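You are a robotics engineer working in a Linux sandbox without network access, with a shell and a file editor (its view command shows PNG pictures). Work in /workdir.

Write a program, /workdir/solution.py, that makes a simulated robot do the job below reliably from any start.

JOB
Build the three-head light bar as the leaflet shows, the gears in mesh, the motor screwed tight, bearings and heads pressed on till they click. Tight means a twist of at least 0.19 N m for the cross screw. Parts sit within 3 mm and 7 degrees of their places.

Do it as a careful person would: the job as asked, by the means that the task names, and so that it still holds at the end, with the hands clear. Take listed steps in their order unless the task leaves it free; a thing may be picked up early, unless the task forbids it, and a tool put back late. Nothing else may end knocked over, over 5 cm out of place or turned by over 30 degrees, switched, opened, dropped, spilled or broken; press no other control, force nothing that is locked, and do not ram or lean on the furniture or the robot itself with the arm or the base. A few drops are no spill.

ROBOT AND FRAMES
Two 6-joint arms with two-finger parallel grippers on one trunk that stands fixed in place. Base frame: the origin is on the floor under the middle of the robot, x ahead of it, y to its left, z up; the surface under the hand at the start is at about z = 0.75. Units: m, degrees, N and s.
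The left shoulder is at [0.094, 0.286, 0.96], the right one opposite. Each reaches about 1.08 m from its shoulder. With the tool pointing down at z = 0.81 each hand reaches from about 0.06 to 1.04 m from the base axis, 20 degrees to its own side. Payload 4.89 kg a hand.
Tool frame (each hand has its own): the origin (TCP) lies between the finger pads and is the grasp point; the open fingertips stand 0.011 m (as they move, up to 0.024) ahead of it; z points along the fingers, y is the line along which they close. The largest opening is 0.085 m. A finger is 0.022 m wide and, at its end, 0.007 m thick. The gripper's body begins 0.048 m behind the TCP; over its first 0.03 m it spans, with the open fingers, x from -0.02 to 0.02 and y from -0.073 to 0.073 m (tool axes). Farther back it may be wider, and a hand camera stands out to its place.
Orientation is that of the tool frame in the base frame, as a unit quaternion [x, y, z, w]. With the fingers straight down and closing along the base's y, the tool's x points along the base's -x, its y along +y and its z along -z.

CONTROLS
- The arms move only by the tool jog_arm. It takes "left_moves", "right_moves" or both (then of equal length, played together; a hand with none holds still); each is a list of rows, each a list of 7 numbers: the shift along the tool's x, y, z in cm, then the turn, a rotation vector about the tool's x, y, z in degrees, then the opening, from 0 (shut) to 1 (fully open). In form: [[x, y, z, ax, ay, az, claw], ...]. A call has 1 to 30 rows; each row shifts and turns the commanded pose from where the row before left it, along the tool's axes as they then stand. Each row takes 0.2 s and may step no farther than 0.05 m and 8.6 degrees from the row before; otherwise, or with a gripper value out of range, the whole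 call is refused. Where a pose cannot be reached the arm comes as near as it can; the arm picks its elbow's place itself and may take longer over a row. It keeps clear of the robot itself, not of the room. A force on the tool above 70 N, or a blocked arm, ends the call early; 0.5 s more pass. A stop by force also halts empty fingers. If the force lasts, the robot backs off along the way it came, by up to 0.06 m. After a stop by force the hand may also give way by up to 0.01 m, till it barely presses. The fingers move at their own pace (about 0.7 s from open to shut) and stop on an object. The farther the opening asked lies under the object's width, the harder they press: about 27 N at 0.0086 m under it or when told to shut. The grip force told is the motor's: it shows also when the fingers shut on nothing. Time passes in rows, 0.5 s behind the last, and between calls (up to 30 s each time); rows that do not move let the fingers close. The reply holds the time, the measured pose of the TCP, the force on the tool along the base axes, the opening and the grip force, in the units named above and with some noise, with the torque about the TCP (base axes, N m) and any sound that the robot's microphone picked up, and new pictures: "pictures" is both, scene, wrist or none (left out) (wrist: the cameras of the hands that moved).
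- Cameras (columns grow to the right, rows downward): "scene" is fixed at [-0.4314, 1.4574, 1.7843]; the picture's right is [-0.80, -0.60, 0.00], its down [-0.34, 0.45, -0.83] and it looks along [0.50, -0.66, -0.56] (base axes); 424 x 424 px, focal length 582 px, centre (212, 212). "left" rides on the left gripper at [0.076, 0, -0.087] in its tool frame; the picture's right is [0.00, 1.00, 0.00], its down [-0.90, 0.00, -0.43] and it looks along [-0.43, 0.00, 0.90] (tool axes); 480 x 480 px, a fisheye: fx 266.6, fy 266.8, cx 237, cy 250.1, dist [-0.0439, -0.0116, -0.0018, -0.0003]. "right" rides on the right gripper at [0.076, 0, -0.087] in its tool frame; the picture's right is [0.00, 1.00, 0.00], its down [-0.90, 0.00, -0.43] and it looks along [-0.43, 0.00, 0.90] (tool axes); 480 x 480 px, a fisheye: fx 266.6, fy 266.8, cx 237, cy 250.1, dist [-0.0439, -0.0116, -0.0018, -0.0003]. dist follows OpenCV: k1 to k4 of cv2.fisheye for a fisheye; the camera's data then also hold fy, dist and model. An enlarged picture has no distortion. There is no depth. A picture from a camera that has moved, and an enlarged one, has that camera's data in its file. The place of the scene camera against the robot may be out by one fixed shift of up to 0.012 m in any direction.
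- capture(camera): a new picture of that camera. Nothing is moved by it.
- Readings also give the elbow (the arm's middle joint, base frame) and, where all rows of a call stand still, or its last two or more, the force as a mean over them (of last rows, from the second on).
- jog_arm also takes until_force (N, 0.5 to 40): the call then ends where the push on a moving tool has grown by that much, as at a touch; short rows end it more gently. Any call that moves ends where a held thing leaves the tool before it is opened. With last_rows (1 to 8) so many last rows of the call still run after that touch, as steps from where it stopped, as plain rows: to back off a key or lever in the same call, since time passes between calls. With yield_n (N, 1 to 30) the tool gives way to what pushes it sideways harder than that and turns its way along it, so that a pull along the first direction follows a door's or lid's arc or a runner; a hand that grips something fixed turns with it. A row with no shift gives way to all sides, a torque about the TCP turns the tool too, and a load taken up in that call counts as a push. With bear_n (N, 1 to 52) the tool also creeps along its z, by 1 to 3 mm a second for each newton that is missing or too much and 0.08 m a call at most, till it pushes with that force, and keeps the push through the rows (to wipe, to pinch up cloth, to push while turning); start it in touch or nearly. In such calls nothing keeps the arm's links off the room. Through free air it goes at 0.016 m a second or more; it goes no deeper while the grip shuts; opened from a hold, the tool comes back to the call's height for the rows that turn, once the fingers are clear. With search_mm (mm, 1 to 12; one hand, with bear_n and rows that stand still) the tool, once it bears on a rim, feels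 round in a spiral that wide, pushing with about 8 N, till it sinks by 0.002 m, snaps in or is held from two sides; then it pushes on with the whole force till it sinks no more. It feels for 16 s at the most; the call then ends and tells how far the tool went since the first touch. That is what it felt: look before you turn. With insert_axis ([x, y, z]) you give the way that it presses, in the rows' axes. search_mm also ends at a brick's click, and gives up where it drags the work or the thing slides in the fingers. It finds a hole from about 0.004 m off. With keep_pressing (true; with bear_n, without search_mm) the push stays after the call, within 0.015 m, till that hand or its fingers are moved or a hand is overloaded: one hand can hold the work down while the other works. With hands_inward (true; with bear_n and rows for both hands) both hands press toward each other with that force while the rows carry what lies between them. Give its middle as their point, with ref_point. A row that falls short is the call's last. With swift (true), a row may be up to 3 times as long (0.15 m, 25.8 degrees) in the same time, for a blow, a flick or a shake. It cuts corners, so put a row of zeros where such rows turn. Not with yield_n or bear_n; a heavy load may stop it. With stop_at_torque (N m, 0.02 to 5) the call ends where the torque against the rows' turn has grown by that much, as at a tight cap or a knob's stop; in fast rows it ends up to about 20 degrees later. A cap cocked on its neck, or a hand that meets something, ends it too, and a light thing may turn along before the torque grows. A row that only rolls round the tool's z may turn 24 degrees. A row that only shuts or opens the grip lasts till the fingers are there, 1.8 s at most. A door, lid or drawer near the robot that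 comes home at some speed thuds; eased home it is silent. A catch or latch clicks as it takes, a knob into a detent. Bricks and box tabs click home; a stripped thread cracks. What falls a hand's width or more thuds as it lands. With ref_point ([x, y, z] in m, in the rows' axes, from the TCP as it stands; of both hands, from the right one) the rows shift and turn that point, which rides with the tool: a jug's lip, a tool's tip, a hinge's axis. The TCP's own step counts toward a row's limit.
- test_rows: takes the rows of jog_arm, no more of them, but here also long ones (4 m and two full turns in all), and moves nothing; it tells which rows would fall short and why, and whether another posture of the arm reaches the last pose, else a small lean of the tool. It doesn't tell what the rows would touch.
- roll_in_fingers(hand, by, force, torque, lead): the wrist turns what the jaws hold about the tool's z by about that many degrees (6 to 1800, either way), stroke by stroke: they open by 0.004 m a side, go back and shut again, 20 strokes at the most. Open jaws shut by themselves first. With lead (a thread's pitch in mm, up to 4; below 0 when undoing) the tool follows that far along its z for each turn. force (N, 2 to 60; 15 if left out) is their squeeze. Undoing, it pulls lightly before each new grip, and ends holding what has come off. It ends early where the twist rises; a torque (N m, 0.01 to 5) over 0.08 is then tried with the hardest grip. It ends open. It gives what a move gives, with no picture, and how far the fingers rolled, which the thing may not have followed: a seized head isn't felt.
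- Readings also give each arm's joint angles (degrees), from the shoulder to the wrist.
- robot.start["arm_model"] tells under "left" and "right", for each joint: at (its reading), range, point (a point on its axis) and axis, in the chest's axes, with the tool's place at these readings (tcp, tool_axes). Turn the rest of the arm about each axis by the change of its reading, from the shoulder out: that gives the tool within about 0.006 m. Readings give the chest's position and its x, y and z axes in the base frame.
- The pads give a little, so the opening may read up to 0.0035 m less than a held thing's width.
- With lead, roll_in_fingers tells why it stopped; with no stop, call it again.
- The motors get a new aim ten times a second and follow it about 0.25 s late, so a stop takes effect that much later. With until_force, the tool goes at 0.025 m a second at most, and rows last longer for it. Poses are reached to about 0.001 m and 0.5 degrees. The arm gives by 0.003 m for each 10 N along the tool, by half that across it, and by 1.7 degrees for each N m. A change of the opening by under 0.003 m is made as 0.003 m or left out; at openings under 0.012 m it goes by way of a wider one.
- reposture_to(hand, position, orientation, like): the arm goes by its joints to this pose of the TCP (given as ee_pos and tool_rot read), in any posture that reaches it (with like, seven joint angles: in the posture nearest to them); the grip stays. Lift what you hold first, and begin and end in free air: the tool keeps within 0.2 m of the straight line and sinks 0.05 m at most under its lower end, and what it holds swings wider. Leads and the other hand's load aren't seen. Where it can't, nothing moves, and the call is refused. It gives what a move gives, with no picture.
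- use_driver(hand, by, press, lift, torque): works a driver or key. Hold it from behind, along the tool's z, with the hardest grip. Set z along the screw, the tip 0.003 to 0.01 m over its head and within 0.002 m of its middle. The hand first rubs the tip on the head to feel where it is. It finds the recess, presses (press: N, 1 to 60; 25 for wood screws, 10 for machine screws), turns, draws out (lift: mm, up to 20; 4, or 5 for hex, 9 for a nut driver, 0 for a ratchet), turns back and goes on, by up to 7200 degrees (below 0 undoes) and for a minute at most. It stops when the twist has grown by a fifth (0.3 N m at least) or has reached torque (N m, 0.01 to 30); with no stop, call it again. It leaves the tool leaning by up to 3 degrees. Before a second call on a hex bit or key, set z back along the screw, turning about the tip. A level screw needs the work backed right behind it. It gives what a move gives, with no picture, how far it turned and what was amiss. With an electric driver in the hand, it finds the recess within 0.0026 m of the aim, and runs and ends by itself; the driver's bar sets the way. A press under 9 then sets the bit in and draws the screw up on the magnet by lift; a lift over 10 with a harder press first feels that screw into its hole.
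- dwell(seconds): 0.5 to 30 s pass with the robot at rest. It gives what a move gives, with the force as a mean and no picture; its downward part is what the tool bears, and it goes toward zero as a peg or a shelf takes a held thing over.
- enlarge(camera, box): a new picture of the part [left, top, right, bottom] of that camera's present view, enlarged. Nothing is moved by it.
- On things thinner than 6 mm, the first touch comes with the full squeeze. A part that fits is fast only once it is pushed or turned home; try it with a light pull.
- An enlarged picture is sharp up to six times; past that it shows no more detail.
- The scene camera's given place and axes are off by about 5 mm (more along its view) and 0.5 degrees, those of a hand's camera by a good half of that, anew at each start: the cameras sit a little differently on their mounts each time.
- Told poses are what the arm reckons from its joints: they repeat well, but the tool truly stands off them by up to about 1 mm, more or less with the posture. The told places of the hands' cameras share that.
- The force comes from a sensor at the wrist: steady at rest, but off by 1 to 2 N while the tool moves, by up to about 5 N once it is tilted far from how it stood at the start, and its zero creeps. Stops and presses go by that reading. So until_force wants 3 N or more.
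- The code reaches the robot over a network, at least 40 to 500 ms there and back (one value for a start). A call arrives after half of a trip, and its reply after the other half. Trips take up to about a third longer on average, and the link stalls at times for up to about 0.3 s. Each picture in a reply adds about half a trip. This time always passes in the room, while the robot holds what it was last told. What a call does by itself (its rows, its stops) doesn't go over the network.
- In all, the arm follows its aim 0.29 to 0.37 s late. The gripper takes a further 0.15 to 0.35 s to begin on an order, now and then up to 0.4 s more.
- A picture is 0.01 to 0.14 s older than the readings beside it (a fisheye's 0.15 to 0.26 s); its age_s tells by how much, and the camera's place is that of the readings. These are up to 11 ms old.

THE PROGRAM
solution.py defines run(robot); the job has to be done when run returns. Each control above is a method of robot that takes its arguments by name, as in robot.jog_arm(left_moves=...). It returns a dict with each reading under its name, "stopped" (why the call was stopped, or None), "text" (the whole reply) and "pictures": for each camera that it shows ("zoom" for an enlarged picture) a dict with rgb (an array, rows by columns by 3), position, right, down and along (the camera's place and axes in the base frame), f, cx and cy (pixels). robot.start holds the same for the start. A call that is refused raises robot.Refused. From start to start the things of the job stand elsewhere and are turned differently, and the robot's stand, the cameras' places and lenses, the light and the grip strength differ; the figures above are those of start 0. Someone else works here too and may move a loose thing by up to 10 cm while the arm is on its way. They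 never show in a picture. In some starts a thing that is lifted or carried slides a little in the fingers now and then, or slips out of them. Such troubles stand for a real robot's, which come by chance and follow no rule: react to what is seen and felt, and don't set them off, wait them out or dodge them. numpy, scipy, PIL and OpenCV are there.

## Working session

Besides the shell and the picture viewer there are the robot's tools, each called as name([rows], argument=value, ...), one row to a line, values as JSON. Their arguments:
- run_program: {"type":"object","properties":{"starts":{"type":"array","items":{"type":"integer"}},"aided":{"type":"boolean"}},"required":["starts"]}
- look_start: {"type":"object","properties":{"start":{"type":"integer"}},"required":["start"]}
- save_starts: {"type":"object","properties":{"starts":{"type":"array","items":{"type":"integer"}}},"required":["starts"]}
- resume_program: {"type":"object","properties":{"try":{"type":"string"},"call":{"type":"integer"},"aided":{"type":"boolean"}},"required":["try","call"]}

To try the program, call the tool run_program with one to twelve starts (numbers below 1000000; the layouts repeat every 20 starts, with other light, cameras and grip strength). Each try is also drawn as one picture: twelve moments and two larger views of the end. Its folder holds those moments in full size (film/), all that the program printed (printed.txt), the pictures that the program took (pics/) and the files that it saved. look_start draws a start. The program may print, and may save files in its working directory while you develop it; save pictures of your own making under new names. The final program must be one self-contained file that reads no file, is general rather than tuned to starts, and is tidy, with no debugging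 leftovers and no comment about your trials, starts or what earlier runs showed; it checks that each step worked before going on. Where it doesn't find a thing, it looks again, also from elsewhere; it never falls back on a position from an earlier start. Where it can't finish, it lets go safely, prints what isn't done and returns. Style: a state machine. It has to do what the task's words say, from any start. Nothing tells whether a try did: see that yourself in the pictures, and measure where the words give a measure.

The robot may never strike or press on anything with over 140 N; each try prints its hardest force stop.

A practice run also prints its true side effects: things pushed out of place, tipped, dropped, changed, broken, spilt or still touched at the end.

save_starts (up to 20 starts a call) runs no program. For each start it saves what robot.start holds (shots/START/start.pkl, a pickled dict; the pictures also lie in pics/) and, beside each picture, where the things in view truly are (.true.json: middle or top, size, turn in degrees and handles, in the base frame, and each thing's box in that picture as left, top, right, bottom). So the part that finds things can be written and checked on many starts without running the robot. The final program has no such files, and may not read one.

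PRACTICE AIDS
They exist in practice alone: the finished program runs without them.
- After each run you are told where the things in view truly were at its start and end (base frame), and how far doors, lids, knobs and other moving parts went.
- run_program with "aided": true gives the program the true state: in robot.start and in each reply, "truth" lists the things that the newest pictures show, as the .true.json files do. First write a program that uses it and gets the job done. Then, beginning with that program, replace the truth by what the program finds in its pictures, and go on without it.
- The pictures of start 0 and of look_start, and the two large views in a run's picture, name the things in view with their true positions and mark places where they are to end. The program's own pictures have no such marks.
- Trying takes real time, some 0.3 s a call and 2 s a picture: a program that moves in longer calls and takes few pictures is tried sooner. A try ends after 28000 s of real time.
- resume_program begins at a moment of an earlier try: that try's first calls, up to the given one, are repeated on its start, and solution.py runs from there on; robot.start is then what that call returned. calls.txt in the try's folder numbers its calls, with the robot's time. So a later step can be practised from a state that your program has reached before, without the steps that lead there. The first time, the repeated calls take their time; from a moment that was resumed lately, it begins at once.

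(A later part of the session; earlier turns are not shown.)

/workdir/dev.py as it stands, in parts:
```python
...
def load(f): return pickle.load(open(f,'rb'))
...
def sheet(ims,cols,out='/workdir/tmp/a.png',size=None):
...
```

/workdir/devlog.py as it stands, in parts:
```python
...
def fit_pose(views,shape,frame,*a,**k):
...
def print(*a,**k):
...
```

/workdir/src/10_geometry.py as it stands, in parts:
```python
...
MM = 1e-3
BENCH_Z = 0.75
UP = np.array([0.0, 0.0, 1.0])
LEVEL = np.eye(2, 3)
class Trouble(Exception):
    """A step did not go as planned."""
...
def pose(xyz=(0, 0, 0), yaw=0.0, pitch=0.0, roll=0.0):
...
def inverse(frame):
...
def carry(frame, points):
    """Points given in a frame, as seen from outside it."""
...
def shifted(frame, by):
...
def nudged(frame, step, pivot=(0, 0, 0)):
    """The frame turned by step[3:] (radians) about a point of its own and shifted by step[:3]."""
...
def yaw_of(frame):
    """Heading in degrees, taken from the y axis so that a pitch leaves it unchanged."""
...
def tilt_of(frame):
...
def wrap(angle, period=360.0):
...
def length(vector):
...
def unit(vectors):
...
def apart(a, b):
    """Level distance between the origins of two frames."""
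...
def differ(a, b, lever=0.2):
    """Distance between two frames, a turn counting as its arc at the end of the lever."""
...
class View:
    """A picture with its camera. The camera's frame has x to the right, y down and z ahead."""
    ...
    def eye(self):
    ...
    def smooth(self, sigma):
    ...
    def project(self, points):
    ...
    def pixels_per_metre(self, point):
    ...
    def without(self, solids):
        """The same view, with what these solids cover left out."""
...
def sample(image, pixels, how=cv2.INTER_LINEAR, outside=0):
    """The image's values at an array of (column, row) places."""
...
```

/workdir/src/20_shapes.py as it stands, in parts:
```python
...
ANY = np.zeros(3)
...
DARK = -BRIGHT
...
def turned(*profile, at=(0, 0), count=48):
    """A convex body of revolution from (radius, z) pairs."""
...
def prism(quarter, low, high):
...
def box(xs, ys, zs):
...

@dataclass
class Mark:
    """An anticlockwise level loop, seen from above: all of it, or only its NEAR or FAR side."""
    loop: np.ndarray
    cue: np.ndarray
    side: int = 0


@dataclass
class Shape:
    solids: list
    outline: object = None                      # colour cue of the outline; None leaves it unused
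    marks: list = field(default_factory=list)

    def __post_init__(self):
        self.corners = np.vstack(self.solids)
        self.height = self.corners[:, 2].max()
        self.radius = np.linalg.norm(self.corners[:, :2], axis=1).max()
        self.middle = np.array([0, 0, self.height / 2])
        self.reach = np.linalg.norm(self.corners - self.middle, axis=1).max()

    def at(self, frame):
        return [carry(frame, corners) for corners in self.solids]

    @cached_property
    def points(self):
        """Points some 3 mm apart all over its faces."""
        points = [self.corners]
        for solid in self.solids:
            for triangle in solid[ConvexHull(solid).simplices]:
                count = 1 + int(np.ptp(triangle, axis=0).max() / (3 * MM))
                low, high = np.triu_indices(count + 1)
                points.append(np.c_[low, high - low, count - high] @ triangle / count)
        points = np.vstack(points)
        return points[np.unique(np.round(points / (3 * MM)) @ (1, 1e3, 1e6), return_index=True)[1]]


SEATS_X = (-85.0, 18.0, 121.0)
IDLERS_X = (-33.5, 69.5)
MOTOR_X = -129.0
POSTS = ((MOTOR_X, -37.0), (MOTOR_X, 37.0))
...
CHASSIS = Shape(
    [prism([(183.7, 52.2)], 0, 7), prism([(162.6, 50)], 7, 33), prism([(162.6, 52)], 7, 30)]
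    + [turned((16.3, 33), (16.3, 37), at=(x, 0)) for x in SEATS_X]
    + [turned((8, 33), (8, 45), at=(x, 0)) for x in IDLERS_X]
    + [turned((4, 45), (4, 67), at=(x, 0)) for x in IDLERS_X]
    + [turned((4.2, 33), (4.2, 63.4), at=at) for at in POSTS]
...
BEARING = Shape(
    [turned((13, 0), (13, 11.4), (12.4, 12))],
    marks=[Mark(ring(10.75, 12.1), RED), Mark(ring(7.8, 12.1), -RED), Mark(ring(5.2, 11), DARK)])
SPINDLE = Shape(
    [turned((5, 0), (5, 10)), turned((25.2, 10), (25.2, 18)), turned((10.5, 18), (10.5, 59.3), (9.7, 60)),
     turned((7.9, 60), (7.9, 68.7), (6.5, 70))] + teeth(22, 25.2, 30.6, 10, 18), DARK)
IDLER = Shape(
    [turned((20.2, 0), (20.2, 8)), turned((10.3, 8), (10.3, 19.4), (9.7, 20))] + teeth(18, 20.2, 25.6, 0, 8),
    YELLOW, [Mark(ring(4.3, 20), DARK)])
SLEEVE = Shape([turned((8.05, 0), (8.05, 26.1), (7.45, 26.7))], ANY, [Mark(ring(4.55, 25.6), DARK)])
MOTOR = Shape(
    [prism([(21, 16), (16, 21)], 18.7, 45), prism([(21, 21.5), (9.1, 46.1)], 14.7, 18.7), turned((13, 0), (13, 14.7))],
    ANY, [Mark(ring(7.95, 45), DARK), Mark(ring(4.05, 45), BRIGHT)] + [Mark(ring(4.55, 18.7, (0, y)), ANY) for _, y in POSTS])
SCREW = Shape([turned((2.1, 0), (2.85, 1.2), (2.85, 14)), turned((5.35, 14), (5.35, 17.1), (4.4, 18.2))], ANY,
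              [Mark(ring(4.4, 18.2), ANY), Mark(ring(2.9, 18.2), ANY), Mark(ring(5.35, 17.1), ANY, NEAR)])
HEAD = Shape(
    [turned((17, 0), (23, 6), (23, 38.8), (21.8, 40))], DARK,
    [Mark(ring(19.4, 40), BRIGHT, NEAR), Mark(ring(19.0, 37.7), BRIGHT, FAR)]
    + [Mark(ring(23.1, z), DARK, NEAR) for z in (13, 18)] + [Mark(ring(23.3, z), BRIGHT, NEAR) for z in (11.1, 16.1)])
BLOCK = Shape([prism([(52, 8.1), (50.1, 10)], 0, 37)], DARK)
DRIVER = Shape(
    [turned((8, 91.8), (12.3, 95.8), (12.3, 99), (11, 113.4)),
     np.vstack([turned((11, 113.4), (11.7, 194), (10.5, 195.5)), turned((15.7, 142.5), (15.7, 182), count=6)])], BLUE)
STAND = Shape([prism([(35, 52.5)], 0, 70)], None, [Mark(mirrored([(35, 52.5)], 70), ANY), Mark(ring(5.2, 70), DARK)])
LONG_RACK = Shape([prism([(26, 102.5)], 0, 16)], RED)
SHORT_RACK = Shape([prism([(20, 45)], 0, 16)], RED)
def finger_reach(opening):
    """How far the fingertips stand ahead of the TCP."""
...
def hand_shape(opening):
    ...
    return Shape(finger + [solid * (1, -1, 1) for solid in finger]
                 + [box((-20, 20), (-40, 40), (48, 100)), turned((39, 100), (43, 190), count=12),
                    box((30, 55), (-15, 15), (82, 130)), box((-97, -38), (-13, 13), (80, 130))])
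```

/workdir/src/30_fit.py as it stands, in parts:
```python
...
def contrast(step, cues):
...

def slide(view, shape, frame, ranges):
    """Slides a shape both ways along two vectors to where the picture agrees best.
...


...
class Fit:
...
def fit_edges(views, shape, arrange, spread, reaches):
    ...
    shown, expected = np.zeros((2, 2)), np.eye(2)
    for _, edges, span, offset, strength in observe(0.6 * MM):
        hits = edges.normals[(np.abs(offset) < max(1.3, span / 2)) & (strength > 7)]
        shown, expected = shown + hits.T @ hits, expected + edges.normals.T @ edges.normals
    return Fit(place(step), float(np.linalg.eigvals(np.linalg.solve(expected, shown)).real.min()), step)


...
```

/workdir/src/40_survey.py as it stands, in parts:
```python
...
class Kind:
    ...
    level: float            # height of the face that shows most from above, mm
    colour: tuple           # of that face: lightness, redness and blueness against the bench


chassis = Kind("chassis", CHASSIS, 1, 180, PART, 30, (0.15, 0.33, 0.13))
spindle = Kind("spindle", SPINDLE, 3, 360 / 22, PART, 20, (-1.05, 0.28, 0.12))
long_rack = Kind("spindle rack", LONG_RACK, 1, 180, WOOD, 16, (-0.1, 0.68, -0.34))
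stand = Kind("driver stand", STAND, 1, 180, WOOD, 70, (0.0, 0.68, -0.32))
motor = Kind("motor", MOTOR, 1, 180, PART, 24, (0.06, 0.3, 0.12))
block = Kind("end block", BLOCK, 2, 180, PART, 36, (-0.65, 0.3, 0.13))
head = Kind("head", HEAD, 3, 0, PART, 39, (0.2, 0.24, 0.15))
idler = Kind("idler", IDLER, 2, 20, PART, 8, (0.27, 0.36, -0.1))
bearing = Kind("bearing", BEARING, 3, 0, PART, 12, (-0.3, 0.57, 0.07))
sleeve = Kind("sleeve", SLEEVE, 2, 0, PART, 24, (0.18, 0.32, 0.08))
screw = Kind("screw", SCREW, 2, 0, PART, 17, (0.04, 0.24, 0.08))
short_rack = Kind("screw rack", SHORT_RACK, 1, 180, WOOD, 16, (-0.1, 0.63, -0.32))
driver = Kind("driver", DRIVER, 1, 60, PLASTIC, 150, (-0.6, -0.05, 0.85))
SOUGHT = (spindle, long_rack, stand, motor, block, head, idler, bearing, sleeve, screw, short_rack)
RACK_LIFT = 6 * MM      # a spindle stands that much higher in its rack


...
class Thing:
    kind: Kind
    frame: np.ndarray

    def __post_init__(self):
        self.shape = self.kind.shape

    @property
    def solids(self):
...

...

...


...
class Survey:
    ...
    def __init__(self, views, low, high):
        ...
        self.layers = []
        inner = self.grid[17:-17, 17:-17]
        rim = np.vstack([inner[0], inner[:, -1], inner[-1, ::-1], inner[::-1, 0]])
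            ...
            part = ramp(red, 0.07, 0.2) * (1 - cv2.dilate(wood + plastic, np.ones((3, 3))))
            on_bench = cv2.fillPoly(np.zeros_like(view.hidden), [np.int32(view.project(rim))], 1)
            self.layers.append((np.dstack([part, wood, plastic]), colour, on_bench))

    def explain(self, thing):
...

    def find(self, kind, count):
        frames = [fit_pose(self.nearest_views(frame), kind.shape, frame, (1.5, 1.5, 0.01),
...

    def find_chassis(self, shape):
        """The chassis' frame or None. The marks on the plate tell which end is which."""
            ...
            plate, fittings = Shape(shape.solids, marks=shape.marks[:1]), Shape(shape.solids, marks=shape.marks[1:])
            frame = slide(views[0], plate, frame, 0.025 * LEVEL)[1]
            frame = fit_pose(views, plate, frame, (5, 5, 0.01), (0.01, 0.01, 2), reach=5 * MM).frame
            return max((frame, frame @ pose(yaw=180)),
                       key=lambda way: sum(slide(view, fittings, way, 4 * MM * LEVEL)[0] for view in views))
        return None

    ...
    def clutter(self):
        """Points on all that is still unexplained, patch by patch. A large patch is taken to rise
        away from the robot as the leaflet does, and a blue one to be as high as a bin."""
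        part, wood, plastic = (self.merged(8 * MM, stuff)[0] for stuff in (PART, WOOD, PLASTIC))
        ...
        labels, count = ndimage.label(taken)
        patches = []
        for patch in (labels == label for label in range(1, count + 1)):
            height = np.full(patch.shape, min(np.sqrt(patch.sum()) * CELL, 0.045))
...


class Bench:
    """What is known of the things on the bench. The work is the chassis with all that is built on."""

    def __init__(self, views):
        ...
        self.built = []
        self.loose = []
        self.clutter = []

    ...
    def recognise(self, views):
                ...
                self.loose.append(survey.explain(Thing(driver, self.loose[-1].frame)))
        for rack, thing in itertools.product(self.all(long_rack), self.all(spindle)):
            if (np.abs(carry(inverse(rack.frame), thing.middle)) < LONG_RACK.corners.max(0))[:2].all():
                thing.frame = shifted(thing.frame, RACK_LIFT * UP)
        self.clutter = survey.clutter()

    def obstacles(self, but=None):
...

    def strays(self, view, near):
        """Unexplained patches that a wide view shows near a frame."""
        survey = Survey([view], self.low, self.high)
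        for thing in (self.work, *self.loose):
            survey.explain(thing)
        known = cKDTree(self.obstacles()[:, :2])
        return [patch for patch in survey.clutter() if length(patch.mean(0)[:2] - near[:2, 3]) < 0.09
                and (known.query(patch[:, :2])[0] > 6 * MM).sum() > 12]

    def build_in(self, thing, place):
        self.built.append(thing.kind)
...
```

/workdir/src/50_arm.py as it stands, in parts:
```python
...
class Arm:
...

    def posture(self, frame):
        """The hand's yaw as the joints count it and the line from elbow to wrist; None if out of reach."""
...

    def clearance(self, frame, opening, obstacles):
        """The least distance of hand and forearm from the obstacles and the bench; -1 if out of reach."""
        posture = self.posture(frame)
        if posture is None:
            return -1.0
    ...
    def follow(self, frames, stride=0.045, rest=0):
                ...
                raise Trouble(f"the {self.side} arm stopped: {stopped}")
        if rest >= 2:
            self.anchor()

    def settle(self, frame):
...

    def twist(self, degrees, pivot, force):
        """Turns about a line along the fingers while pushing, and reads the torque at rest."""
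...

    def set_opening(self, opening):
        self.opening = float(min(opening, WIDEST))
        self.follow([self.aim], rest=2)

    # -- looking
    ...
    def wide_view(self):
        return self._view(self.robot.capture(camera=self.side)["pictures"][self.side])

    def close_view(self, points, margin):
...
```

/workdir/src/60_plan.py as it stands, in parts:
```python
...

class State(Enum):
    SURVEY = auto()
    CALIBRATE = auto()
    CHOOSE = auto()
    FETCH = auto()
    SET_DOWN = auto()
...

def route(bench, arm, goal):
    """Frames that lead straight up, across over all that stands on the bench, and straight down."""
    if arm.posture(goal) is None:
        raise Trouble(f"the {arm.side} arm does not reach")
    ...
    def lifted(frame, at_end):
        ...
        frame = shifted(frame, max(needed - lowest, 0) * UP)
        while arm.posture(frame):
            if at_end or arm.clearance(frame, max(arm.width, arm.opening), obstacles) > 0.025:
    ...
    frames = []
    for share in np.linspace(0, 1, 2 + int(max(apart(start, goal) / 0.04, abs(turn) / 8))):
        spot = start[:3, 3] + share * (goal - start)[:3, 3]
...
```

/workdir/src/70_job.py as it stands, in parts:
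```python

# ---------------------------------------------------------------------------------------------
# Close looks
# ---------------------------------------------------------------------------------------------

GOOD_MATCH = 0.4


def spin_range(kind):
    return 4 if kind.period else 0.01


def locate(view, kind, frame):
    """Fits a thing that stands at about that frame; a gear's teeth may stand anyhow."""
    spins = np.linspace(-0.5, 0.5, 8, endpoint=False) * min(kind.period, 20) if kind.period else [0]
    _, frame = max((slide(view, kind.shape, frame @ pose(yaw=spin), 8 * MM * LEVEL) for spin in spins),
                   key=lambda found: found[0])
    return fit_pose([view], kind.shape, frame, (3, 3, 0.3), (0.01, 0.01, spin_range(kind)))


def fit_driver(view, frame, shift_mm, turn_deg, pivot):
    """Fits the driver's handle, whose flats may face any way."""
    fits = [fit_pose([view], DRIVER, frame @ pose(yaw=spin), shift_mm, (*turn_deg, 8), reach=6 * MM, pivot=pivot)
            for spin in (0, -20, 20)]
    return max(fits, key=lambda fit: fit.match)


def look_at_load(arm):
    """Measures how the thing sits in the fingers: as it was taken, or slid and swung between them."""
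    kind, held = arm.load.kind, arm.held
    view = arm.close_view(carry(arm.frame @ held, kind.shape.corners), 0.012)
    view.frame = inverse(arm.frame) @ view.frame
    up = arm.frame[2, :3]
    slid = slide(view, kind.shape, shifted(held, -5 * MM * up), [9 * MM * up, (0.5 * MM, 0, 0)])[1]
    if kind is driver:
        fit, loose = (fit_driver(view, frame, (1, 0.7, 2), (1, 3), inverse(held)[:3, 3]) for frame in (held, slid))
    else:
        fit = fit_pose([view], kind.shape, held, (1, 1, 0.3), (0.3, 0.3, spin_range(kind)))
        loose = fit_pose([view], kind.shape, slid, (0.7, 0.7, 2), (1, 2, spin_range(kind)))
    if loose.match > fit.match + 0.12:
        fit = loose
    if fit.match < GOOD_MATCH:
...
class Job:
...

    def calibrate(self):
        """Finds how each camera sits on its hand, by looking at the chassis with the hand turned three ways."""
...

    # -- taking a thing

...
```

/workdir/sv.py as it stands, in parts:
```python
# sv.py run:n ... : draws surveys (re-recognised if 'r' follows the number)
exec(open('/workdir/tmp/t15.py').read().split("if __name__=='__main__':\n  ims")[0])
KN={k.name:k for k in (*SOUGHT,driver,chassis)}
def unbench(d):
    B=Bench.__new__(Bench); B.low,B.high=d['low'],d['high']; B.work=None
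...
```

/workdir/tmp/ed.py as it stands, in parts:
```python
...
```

```bash
cd /workdir && cp -r src tmp/src_018 && cat > tmp/e1.py <<'E'
exec(open('/workdir/tmp/ed.py').read())
sub(20,("BLOCK = Shape([prism([(52, 8.1), (50.1, 10)], 0, 37)], DARK)","BLOCK = Shape([prism([(52, 8.1), (50.1, 10)], 0, 37)], ANY)"),
 ("""                 + [box((-20, 20), (-40, 40), (48, 100)), turned((39, 100), (43, 190), count=12),
                    box(""","""                 + [np.vstack([box((-11, 11), (-40, 40), [48]), box((-20, 20), (-40, 40), (53, 100))]),
                    turned((39, 100), (43, 190), count=12),
                    box("""))
sub(30,("""    for _, edges, span, offset, strength in observe(0.6 * MM):
        hits = edges.normals[(np.abs(offset) < max(1.3, span / 2)) & (strength > 7)]
""","""    for view, edges, span, *found in observe(0.6 * MM):
        uncued = find_edges(images[views.index(view)], replace(edges, cues=0 * edges.cues), span)
        hits = edges.normals[np.any([(np.abs(offset) < max(1.3, span / 2)) & (strength > least)
                                     for (offset, strength), least in ((found, 7), (uncued, 14))], axis=0)]
"""))
sub(40,("self.grid[17:-17, 17:-17]","self.grid[13:-13, 13:-13]"))
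E
python3 tmp/e1.py; cat > tmp/t32.py <<'E'
import sys; sys.argv=sys.argv[:1]
exec(open('/workdir/sv.py').read().split("if __name__=='__main__':\n  ims=[]\n  for a")[0])
def report(tag,B): print(tag,len(B.loose),B.low,B.high,[len(c) for c in B.clutter],[(t.frame[:2,3]*1000).round() for t in B.all(screw)])
for s in range(10): report(s,bench_of(s)[0])
for f in sorted(glob.glob('runs/01[68]_start*')):
    D=rec(f[5:],1); B=unbench(D['before']); B.recognise(rec(f[5:],4)['views']); report(f,B)
E
python3 tmp/t32.py
```

```text
0 22 [ 0.344 -0.396] [1.076 0.896] [4636, 3867] [array([682.,  84.]), array([ 648., -106.])]
1 22 [ 0.244 -0.544] [0.976 0.736] [5393, 3976] [array([ 518., -220.]), array([ 310., -152.])]
2 22 [ 0.344 -0.588] [1.076 0.696] [5588, 4027] [array([448.,  -0.]), array([378.,  46.])]
3 22 [ 0.392 -0.604] [1.136 0.692] [4298, 3902] [array([552., 276.]), array([ 722., -310.])]
4 22 [ 0.34  -0.444] [1.08  0.844] [3912, 4821] [array([378., -16.]), array([486., -42.])]
5 22 [ 0.288 -0.548] [1.028 0.744] [4534, 3939] [array([ 488., -158.]), array([596., -78.])]
6 22 [ 0.396 -0.592] [1.116 0.692] [4151, 3893] [array([ 630., -268.]), array([ 498., -360.])]
7 22 [ 0.34  -0.388] [1.08 0.9 ] [4698, 3774] [array([446., 206.]), array([406., 310.])]
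8 22 [ 0.392 -0.4  ] [1.132 0.892] [3638, 3965] [array([704.,  46.]), array([760., 176.])]
9 22 [ 0.288 -0.548] [1.024 0.744] [21, 4781, 3873] [array([ 688., -120.]), array([ 464., -214.])]
runs/016_start10 22 [ 0.292 -0.488] [1.032 0.804] [5083, 3960] [array([ 402., -102.]), array([372., 274.])]
runs/016_start11 22 [ 0.34  -0.588] [1.08 0.7 ] [5406, 3981] [array([ 562., -162.]), array([ 402., -286.])]
runs/016_start12 22 [ 0.392 -0.448] [1.136 0.848] [4120, 3774] [array([ 809., -142.]), array([416., 124.])]
runs/016_start13 22 [ 0.288 -0.496] [1.032 0.808] [1206, 5034, 3885] [array([ 598., -272.]), array([ 520., -104.])]
runs/018_start14 22 [ 0.344 -0.444] [1.08  0.852] [6084, 4042] [array([384., 218.]), array([428., 180.])]
runs/018_start15 22 [ 0.2   -0.592] [0.924 0.684] [5048, 4145] [array([532., -24.]), array([216., -68.])]
runs/018_start16 21 [ 0.244 -0.496] [0.98  0.792] [5021, 3979] [array([ 536., -150.])]
runs/018_start17 22 [ 0.24  -0.444] [0.976 0.844] [5446, 3903] [array([564.,  24.]), array([552.,  66.])]
runs/018_start18 22 [ 0.296 -0.488] [1.024 0.792] [12, 5268, 4047] [array([378., 196.]), array([510., -94.])]
runs/018_start19 22 [ 0.34  -0.592] [1.08  0.692] [5400, 3913] [array([ 470., -188.]), array([446.,  52.])]
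runs/018_start20 22 [ 0.34  -0.388] [1.08  0.888] [4610, 3941] [array([678.,  84.]), array([ 644., -106.])]
runs/018_start21 22 [ 0.236 -0.548] [0.98  0.752] [5292, 3818] [array([ 518., -218.]), array([ 311., -148.])]
```

```bash
cd /workdir && cat > tmp/t33.py <<'E'
import sys; sys.argv=sys.argv[:1]
exec(open('/workdir/sv.py').read().split("if __name__=='__main__':\n  ims=[]\n  for a")[0])
ims=[]
for run,p in (('018_start16',(.251,.272,.76)),('018_start15',(.216,-.068,.76))):
    D=rec(run,4); B=unbench(D['bench']); S=Survey(D['views'],B.low,B.high)
    for v,(st,col,on) in sorted(zip(S.views,S.layers),key=lambda a:apart(a[0].frame,pose(p)))[:2]:
        c=v.project(np.array(p)).astype(int); sl=np.s_[c[1]-25:c[1]+25,c[0]-25:c[0]+25]
        ims+=[cv2.resize(i,(300,300),interpolation=cv2.INTER_NEAREST) for i in (v.picture['rgb'][sl],np.uint8(np.dstack([st[...,0],on*.3,st[...,1]])[sl]*255))]
sheet(ims,4)
E
python3 tmp/t33.py
```

```text
(no output)
```

View /workdir/tmp/a.png

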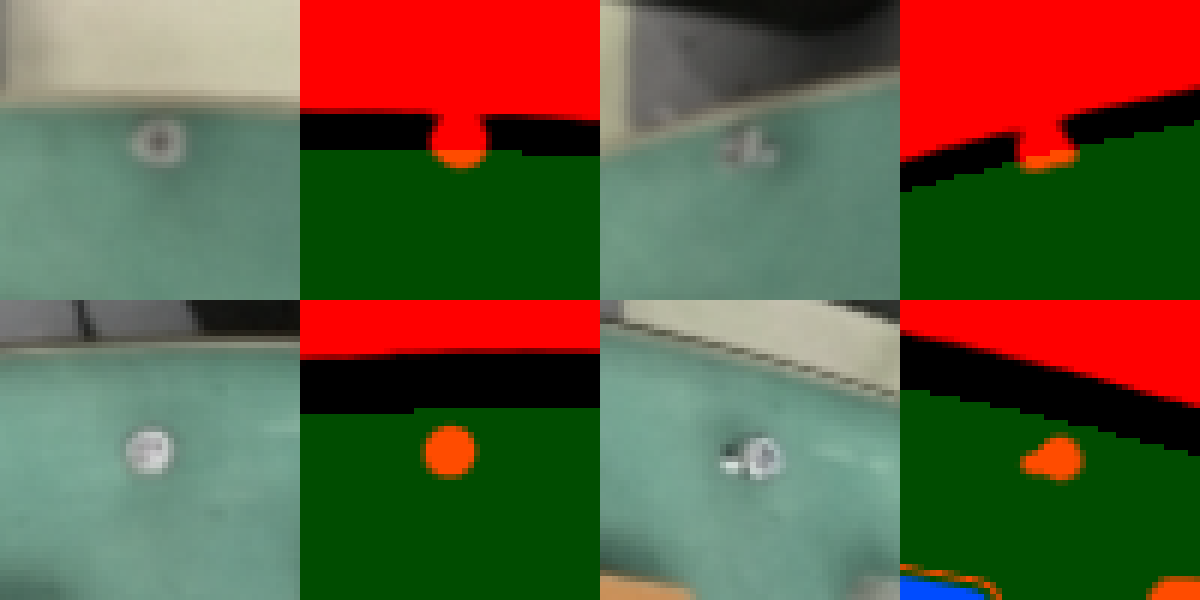

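```bash
cd /workdir && cat > tmp/e1.py <<'E'
exec(open('/workdir/tmp/ed.py').read())
sub(40,("""        inner = self.grid[13:-13, 13:-13]
        rim = np.vstack([inner[0], inner[:, -1], inner[-1, ::-1], inner[::-1, 0]])
""",""),
("""            on_bench = cv2.fillPoly(np.zeros_like(view.hidden), [np.int32(view.project(rim))], 1)
            self.layers.append((np.dstack([part, wood, plastic]), colour, on_bench))
""","""            self.layers.append((np.dstack([part, wood, plastic]), colour, self.bench_mask(view, red < 0.1)))

    def bench_mask(self, view, green):
        \"\"\"The part of a picture that the bench's top takes up: the hull of its green.\"\"\"
        cells = sample(np.uint8(green & is_green(view.smooth(0.7))), view.project(self.grid), cv2.INTER_NEAREST)
        cells = cv2.findNonZero(cv2.morphologyEx(cells, cv2.MORPH_OPEN, np.ones((9, 9))))
        mask = np.zeros_like(view.hidden)
        if cells is not None:
            columns, rows = cv2.convexHull(cells)[:, 0].T
            corners = self.grid[rows, columns]
            rim = np.linspace(corners, np.roll(corners, -1, 0), 30, axis=1).reshape(-1, 3)
            cv2.fillPoly(mask, [np.int32(view.project(rim).round())], 1)
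        return cv2.erode(mask, np.ones((3, 3)))
"""))
E
python3 tmp/e1.py; time python3 tmp/t32.py
```

```text
0 22 [ 0.344 -0.396] [1.076 0.896] [3997, 3660] [array([682.,  84.]), array([ 648., -106.])]
1 22 [ 0.244 -0.544] [0.976 0.736] [4477, 3976] [array([ 518., -220.]), array([ 310., -152.])]
2 22 [ 0.344 -0.588] [1.076 0.696] [4623, 3495] [array([448.,  -0.]), array([378.,  46.])]
3 22 [ 0.392 -0.604] [1.136 0.692] [7281] [array([552., 276.]), array([ 722., -310.])]
4 22 [ 0.34  -0.444] [1.08  0.844] [3912, 4688] [array([378., -16.]), array([486., -42.])]
5 22 [ 0.288 -0.548] [1.028 0.744] [4250, 3928] [array([ 488., -158.]), array([596., -78.])]
6 22 [ 0.396 -0.592] [1.116 0.692] [4004, 3444] [array([ 630., -268.]), array([ 498., -360.])]
7 22 [ 0.34  -0.388] [1.08 0.9 ] [4322, 3763] [array([446., 206.]), array([406., 310.])]
8 22 [ 0.392 -0.4  ] [1.132 0.892] [3638, 3822] [array([704.,  46.]), array([760., 176.])]
9 22 [ 0.288 -0.548] [1.024 0.744] [21, 4430, 3863] [array([ 688., -120.]), array([ 464., -214.])]
runs/016_start10 22 [ 0.292 -0.488] [1.032 0.804] [4152, 2979] [array([ 402., -102.]), array([372., 274.])]
runs/016_start11 22 [ 0.34  -0.588] [1.08 0.7 ] [4582, 3097] [array([ 562., -162.]), array([ 402., -286.])]
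runs/016_start12 22 [ 0.392 -0.448] [1.136 0.848] [3509, 3455] [array([ 809., -142.]), array([416., 124.])]
runs/016_start13 22 [ 0.288 -0.496] [1.032 0.808] [3901, 3326] [array([ 598., -272.]), array([ 520., -104.])]
runs/018_start14 22 [ 0.344 -0.444] [1.08  0.852] [8518] [array([384., 218.]), array([428., 180.])]
runs/018_start15 22 [ 0.2   -0.592] [0.924 0.684] [4179, 4049] [array([532., -24.]), array([216., -68.])]
runs/018_start16 22 [ 0.244 -0.496] [0.98  0.792] [4629, 3979] [array([ 536., -150.]), array([250., 272.])]
runs/018_start17 22 [ 0.24  -0.444] [0.976 0.844] [4847, 3829] [array([564.,  24.]), array([552.,  66.])]
runs/018_start18 22 [ 0.296 -0.488] [1.024 0.792] [12, 5259, 4047] [array([378., 196.]), array([510., -94.])]
runs/018_start19 22 [ 0.34  -0.592] [1.08  0.692] [4705, 3686] [array([ 470., -188.]), array([446.,  52.])]
runs/018_start20 22 [ 0.34  -0.388] [1.08  0.888] [4105, 3728] [array([678.,  84.]), array([ 644., -106.])]
runs/018_start21 22 [ 0.236 -0.548] [0.98  0.752] [4254, 3582] [array([ 518., -218.]), array([ 311., -148.])]
real	4m26.216s
user	4m22.264s
sys	0m4.220s
```

```bash
cd /workdir && python3 sv.py 16.10:4r 18.18:4r
```

```text
22 [4152, 2979]
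22 [12, 5259, 4047]
```

View /workdir/tmp/a.png

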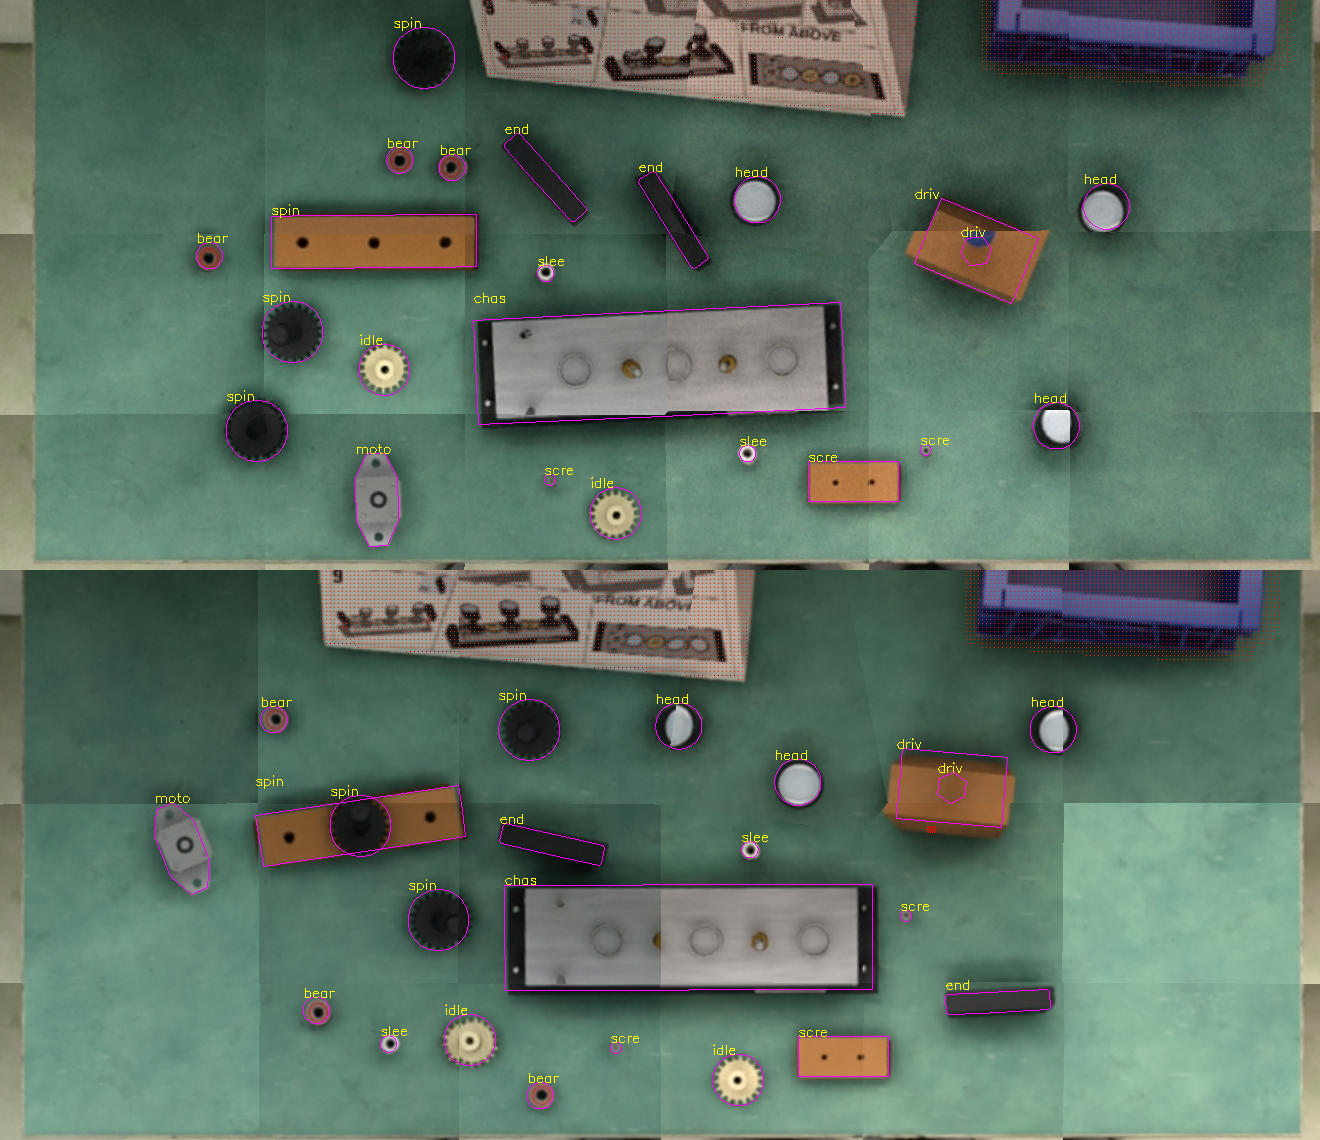

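```bash
cd /workdir && cat > tmp/e1.py <<'E'
exec(open('/workdir/tmp/ed.py').read())
# ---- fit
between(30,"def slide(","@dataclass\nclass Fit",'''def slide(views, shape, frame, ranges):
    """Slides a shape both ways along some vectors to where the pictures agree best.
    Returns (score, frame)."""
    spans = np.linalg.norm(ranges, axis=1) * views[0].pixels_per_metre(carry(frame, shape.middle))
    stride = max(spans.max() / (44 / len(spans)), 1.5)
    shares = np.meshgrid(*(np.linspace(-1, 1, 2 * int(np.ceil(span / stride)) + 1) for span in spans))
    moves = np.stack(shares, -1).reshape(-1, len(spans)) @ ranges
    scores = -np.linalg.norm(moves, axis=1) * MM
    for view in views:
        edges = expected_edges(view, shape, frame, spacing=7.0)
        if len(edges.points) >= 12:
            image = view.smooth(0.5 * stride)
            some = slice(None, None, 1 + len(edges.points) * len(moves) // 800000)
            pixels = view.project(carry(frame, edges.points[some])[:, None] + moves)
            across = stride * edges.normals[some, None]
            step = sample(image, pixels - across) - sample(image, pixels + across)
            inside = np.abs(pixels - view.size / 2).max(2) < view.size / 2 - stride - 1
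            scores += (np.clip(contrast(step, edges.cues[some]) / 40, 0, 1) * inside).mean(0)
    return float(scores.max()), shifted(frame, moves[scores.argmax()])


''')
sub(20,("self.middle = np.array([0, 0, self.height / 2])","self.middle = np.array([0, 0, (self.corners[:, 2].min() + self.height) / 2])"))
# ---- survey
between(40,"    colour: tuple           # of","SOUGHT =",'''    colour: tuple           # of that face: lightness, redness and blueness against the bench
    rests: tuple = ()       # (pitch, roll) of the ways it can lie when fallen, the handiest first


chassis = Kind("chassis", CHASSIS, 1, 180, PART, 30, (0.15, 0.33, 0.13))
spindle = Kind("spindle", SPINDLE, 3, 360 / 22, PART, 20, (-1.05, 0.28, 0.12), ((21, 0), (113, 0)))
long_rack = Kind("spindle rack", LONG_RACK, 1, 180, WOOD, 16, (-0.1, 0.68, -0.34))
stand = Kind("driver stand", STAND, 1, 180, WOOD, 70, (0.0, 0.68, -0.32))
motor = Kind("motor", MOTOR, 1, 180, PART, 24, (0.06, 0.3, 0.12), ((0, 24), (90, 0), (180, 0)))
block = Kind("end block", BLOCK, 2, 180, PART, 36, (-0.65, 0.3, 0.13), ((90, 0), (0, 90), (180, 0)))
head = Kind("head", HEAD, 3, 0, PART, 39, (0.2, 0.24, 0.15), ((90, 0), (180, 0)))
idler = Kind("idler", IDLER, 2, 20, PART, 8, (0.27, 0.36, -0.1))
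bearing = Kind("bearing", BEARING, 3, 0, PART, 12, (-0.3, 0.57, 0.07), ((90, 0),))
sleeve = Kind("sleeve", SLEEVE, 2, 0, PART, 24, (0.18, 0.32, 0.08), ((90, 0),))
screw = Kind("screw", SCREW, 2, 0, PART, 17, (0.04, 0.24, 0.08), ((79, 0), (180, 0)))
short_rack = Kind("screw rack", SHORT_RACK, 1, 180, WOOD, 16, (-0.1, 0.63, -0.32))
driver = Kind("driver", DRIVER, 1, 60, PLASTIC, 150, (-0.6, -0.05, 0.85), ((0, 88),))
unknown = Kind("unknown thing", SCREW, 0, 0, PART, 0, ())
''')
sub(40,("""    frame: np.ndarray

    def __post_init__(self):
        self.shape = self.kind.shape
""","""    frame: np.ndarray
    shape: Shape = None

    def __post_init__(self):
        self.shape = self.shape or self.kind.shape
"""),
("frame = slide(views[0], plate,","frame = slide(views[:1], plate,"),
("""            return max((frame, frame @ pose(yaw=180)),
                       key=lambda way: sum(slide(view, fittings, way, 4 * MM * LEVEL)[0] for view in views))
""","""            return max((frame, frame @ pose(yaw=180)), key=lambda way: slide(views, fittings, way, 4 * MM * LEVEL)[0])
"""))
between(40,"    def find(self","    def find_chassis",'''    def find(self, kind, count, places=None):
        """Up to so many upright things of a kind: anywhere, or only at the given places."""
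        frames = [frame for frame in (self.candidates(kind) if count > 0 else [])
                  if places is None or any(apart(frame, place) < 8 * MM for place in places)]
        fits = [fit_pose(self.nearest_views(frame), kind.shape, frame, (1.5, 1.5, 0.01),
                         (0.01, 0.01, 3 if kind.period == 180 else 0.01), reach=max(3 * MM, 0.08 * kind.shape.radius))
                for frame in frames[:count]]
        things = [self.explain(Thing(kind, fit.frame)) for fit in fits]
        if kind is stand and things and self.share_at(driver, things[0].frame) > 0.3:
            things.append(self.explain(Thing(driver, things[0].frame)))
        return things

''')
between(40,"        self.loose = []\n        for kind in SOUGHT","        for rack, thing in",'''        places = {kind: [thing.frame for thing in self.all(kind)] for kind in SOUGHT}
        self.loose = [thing for kind in SOUGHT for thing in survey.find(kind, len(places[kind]), places[kind])]
        for kind in SOUGHT:
            self.loose += survey.find(kind, kind.count - self.built.count(kind) - len(self.all(kind)))
''')
sub(40,("        self.clutter = survey.clutter()\n","""        self.clutter, unexplained = survey.clutter()
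        self.loose += unexplained
"""),
('''        """Points on all that is still unexplained, patch by patch. A large patch is taken to rise
        away from the robot as the leaflet does, and a blue one to be as high as a bin."""''',
'''        """All that is still unexplained: points on the large patches, and the small ones as things. A large
        patch is taken to rise away from the robot as the leaflet does, and a blue one to be as high as a bin."""'''))
between(40,"        patches = []\n","class Bench",'''        large, small = [], []
        for patch in (labels == label for label in range(1, count + 1)):
            size = np.sqrt(patch.sum()) * CELL
            if size > 0.1:
                height = np.minimum(0.16 * blue + 1.9 * CELL * np.cumsum(patch, axis=0) + 0.015, 0.29)
                patch[::2] = patch[:, ::2] = False
                large.append(self.grid[patch] + height[patch, None] * UP)
            else:
                middle = self.grid[patch].mean(0)
                outline = (self.grid[patch] - middle)[ConvexHull(self.grid[patch, :2]).vertices]
                small.append(Thing(unknown, pose(middle), Shape([np.vstack([outline, outline + min(size, 0.06) * UP])])))
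        return large, small


''')
between(40,"    def strays(","    def build_in",'''    def strays(self, view, near):
        """Unexplained things that a wide view shows near a frame."""
        survey = Survey([view], self.low, self.high)
        for thing in (self.work, *self.loose):
            survey.explain(thing)
        known = cKDTree(self.obstacles()[:, :2])
        return [thing for thing in survey.clutter()[1] if apart(thing.frame, near) < 0.09
                and thing.shape.height > 7 * MM and known.query(thing.middle[:2])[0] > 7 * MM]

''')
# ---- arm
between(50,"    def posture(","    def clearance(",'''    def heading_to(self, frame):
        """The turn of the arm's first joint that puts the hand at a frame."""
        wrist = frame @ pose(self.hand_length * UP)
        return self.bearing_to(wrist) - np.degrees(np.arcsin(self.side_offset / max(self.range_to(wrist), 0.2)))

    def posture(self, frame, most_roll=165):
        """The hand's yaw as the joints count it and the line from elbow to wrist; None if out of reach."""
        wrist = carry(frame, self.hand_length * UP) - self.base
        other_base = length(frame[:2, 3] - self.base[:2] * (1, -1))
        if min(self.range_to(frame), length(wrist[:2])) < 0.21 or other_base < 0.33:
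            return None
        heading = self.heading_to(frame)
        across = pose(yaw=heading)[:3, 1]
        outward = unit(np.cross(across, frame[:3, 2]))
        corner = wrist - self.wrist_link * outward
        forearm = corner - self.side_offset * across
        roll = np.degrees(np.arctan2(-outward @ frame[:3, 1], outward @ frame[:3, 0]))
        if not 0.165 < length(forearm) < self.span - 0.006 or abs(roll) > most_roll:
            return None
        rise = np.sqrt(self.span ** 2 - length(forearm) ** 2) / 2
        elbow = forearm / 2 + rise * unit(np.cross(forearm, across))
        yaw = heading + roll + wrap(yaw_of(frame) - heading - roll)
        return yaw, self.base + np.array([elbow, forearm, corner, wrist])

    def turn_to(self, frame):
        """How far the hand has to turn on its way to a frame within reach."""
        here, heading = self.posture(self.aim, 180), self.heading_to(self.aim)
        return self.posture(frame, 180)[0] - (here[0] if here else heading + wrap(yaw_of(self.aim) - heading))

''')
sub(50,("        posture = self.posture(frame)\n","        posture = self.posture(frame, 180)\n"),
("""        if rest >= 2:
            self.anchor()
""","""        if rest:
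            self.aim = self.frame.copy()
"""),
("        self.follow([self.aim], rest=2)\n","        self.follow([self.aim] * 3)\n        self.anchor()\n"))
between(50,"    def twist(","    def set_opening",'''    def roll(self, start, angles, pivot, **options):
        """Turns from a frame about a line along the fingers, one row for each angle."""
        return self.jog([start @ pose(pivot, angle) @ pose(-pivot) for angle in angles], pivot, **options)

    def twist(self, degrees, pivot, force):
        """Turns a little while pushing, and reads the torque at rest."""
        self.roll(self.aim, [degrees] * 3, pivot, bear_n=force)
        return self.torque[2]

''')
# ---- plan
between(60,"@dataclass\nclass Handling","class State",'''@dataclass
class Handling:
    width: float            # where it is gripped, across its y axis
    tip_z: float            # of the fingertips over its foot
    waist: float            # height of the middle of what is gripped
    hover: tuple            # where it waits, from its place, while both are looked at
    entry: float            # how far over its place it meets what takes it
    proud: float = 0        # how far over its place it is let go
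    press: float = 0        # the opening with which the fingertips press it home, if they do
    offset: float = 0       # of the grip along its x axis
    pitch: float = 0        # of the hand, degrees

    def grip(self):
        """The hand's frame in the thing's frame."""
        frame = pose((self.offset * MM, 0, 0), pitch=self.pitch)
        return shifted(frame, (self.tip_z * MM - carry(frame, hand_hull(self.width)[0])[:, 2].min()) * UP)


HANDLING = {
    bearing: Handling(26, 4.5, 6, (0, 0, 20), 4, proud=1.5, press=13),
    spindle: Handling(21, 30, 42, (0, 0, 28), 10),
    idler: Handling(21, 9.5, 14, (0, 0, 64), 22),
    sleeve: Handling(16, 8, 16, (0, 0, 48), 31),
    motor: Handling(42, 23, 33, (0, 0, 30), 9),
    screw: Handling(11, 9.5, 15.5, (0, 0, 38), 13.5, proud=6.5),
    head: Handling(46, 19, 26, (0, 0, 36), 10, proud=4.5, press=36),
    block: Handling(20, 19, 18.5, (0, 24, 42), 27, proud=7, press=12, offset=38, pitch=15),
    driver: Handling(27, 145, 162, (0, 0, 43), 66),
}
SCREW_RUN = 1700        # degrees that a screw turns at the least before its head comes down
STROKE = 270            # degrees, a whole number of the cross's quarter turns
TIGHT = 0.24            # N m, with a margin over the 0.19 that is asked
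DRIVER_TIP = 5 * MM * UP


''')
sub(60,("    CHOOSE = auto()\n","    SEARCH = auto()\n    CHOOSE = auto()\n"))
between(60,"@dataclass\nclass Grasp","def route(",'''@dataclass
class Grasp:
    arm: Arm
    thing: Thing
    frame: np.ndarray       # of the hand
    width: float
    rest: np.ndarray        # how the thing is to be put down on the bench; None if it is to be built in
    slack: float = 0        # between each open finger and the thing
    merit: float = 0


def turns(kind, gripped=False):
    """The turns of a thing that make no difference to its place, or to a grip on it."""
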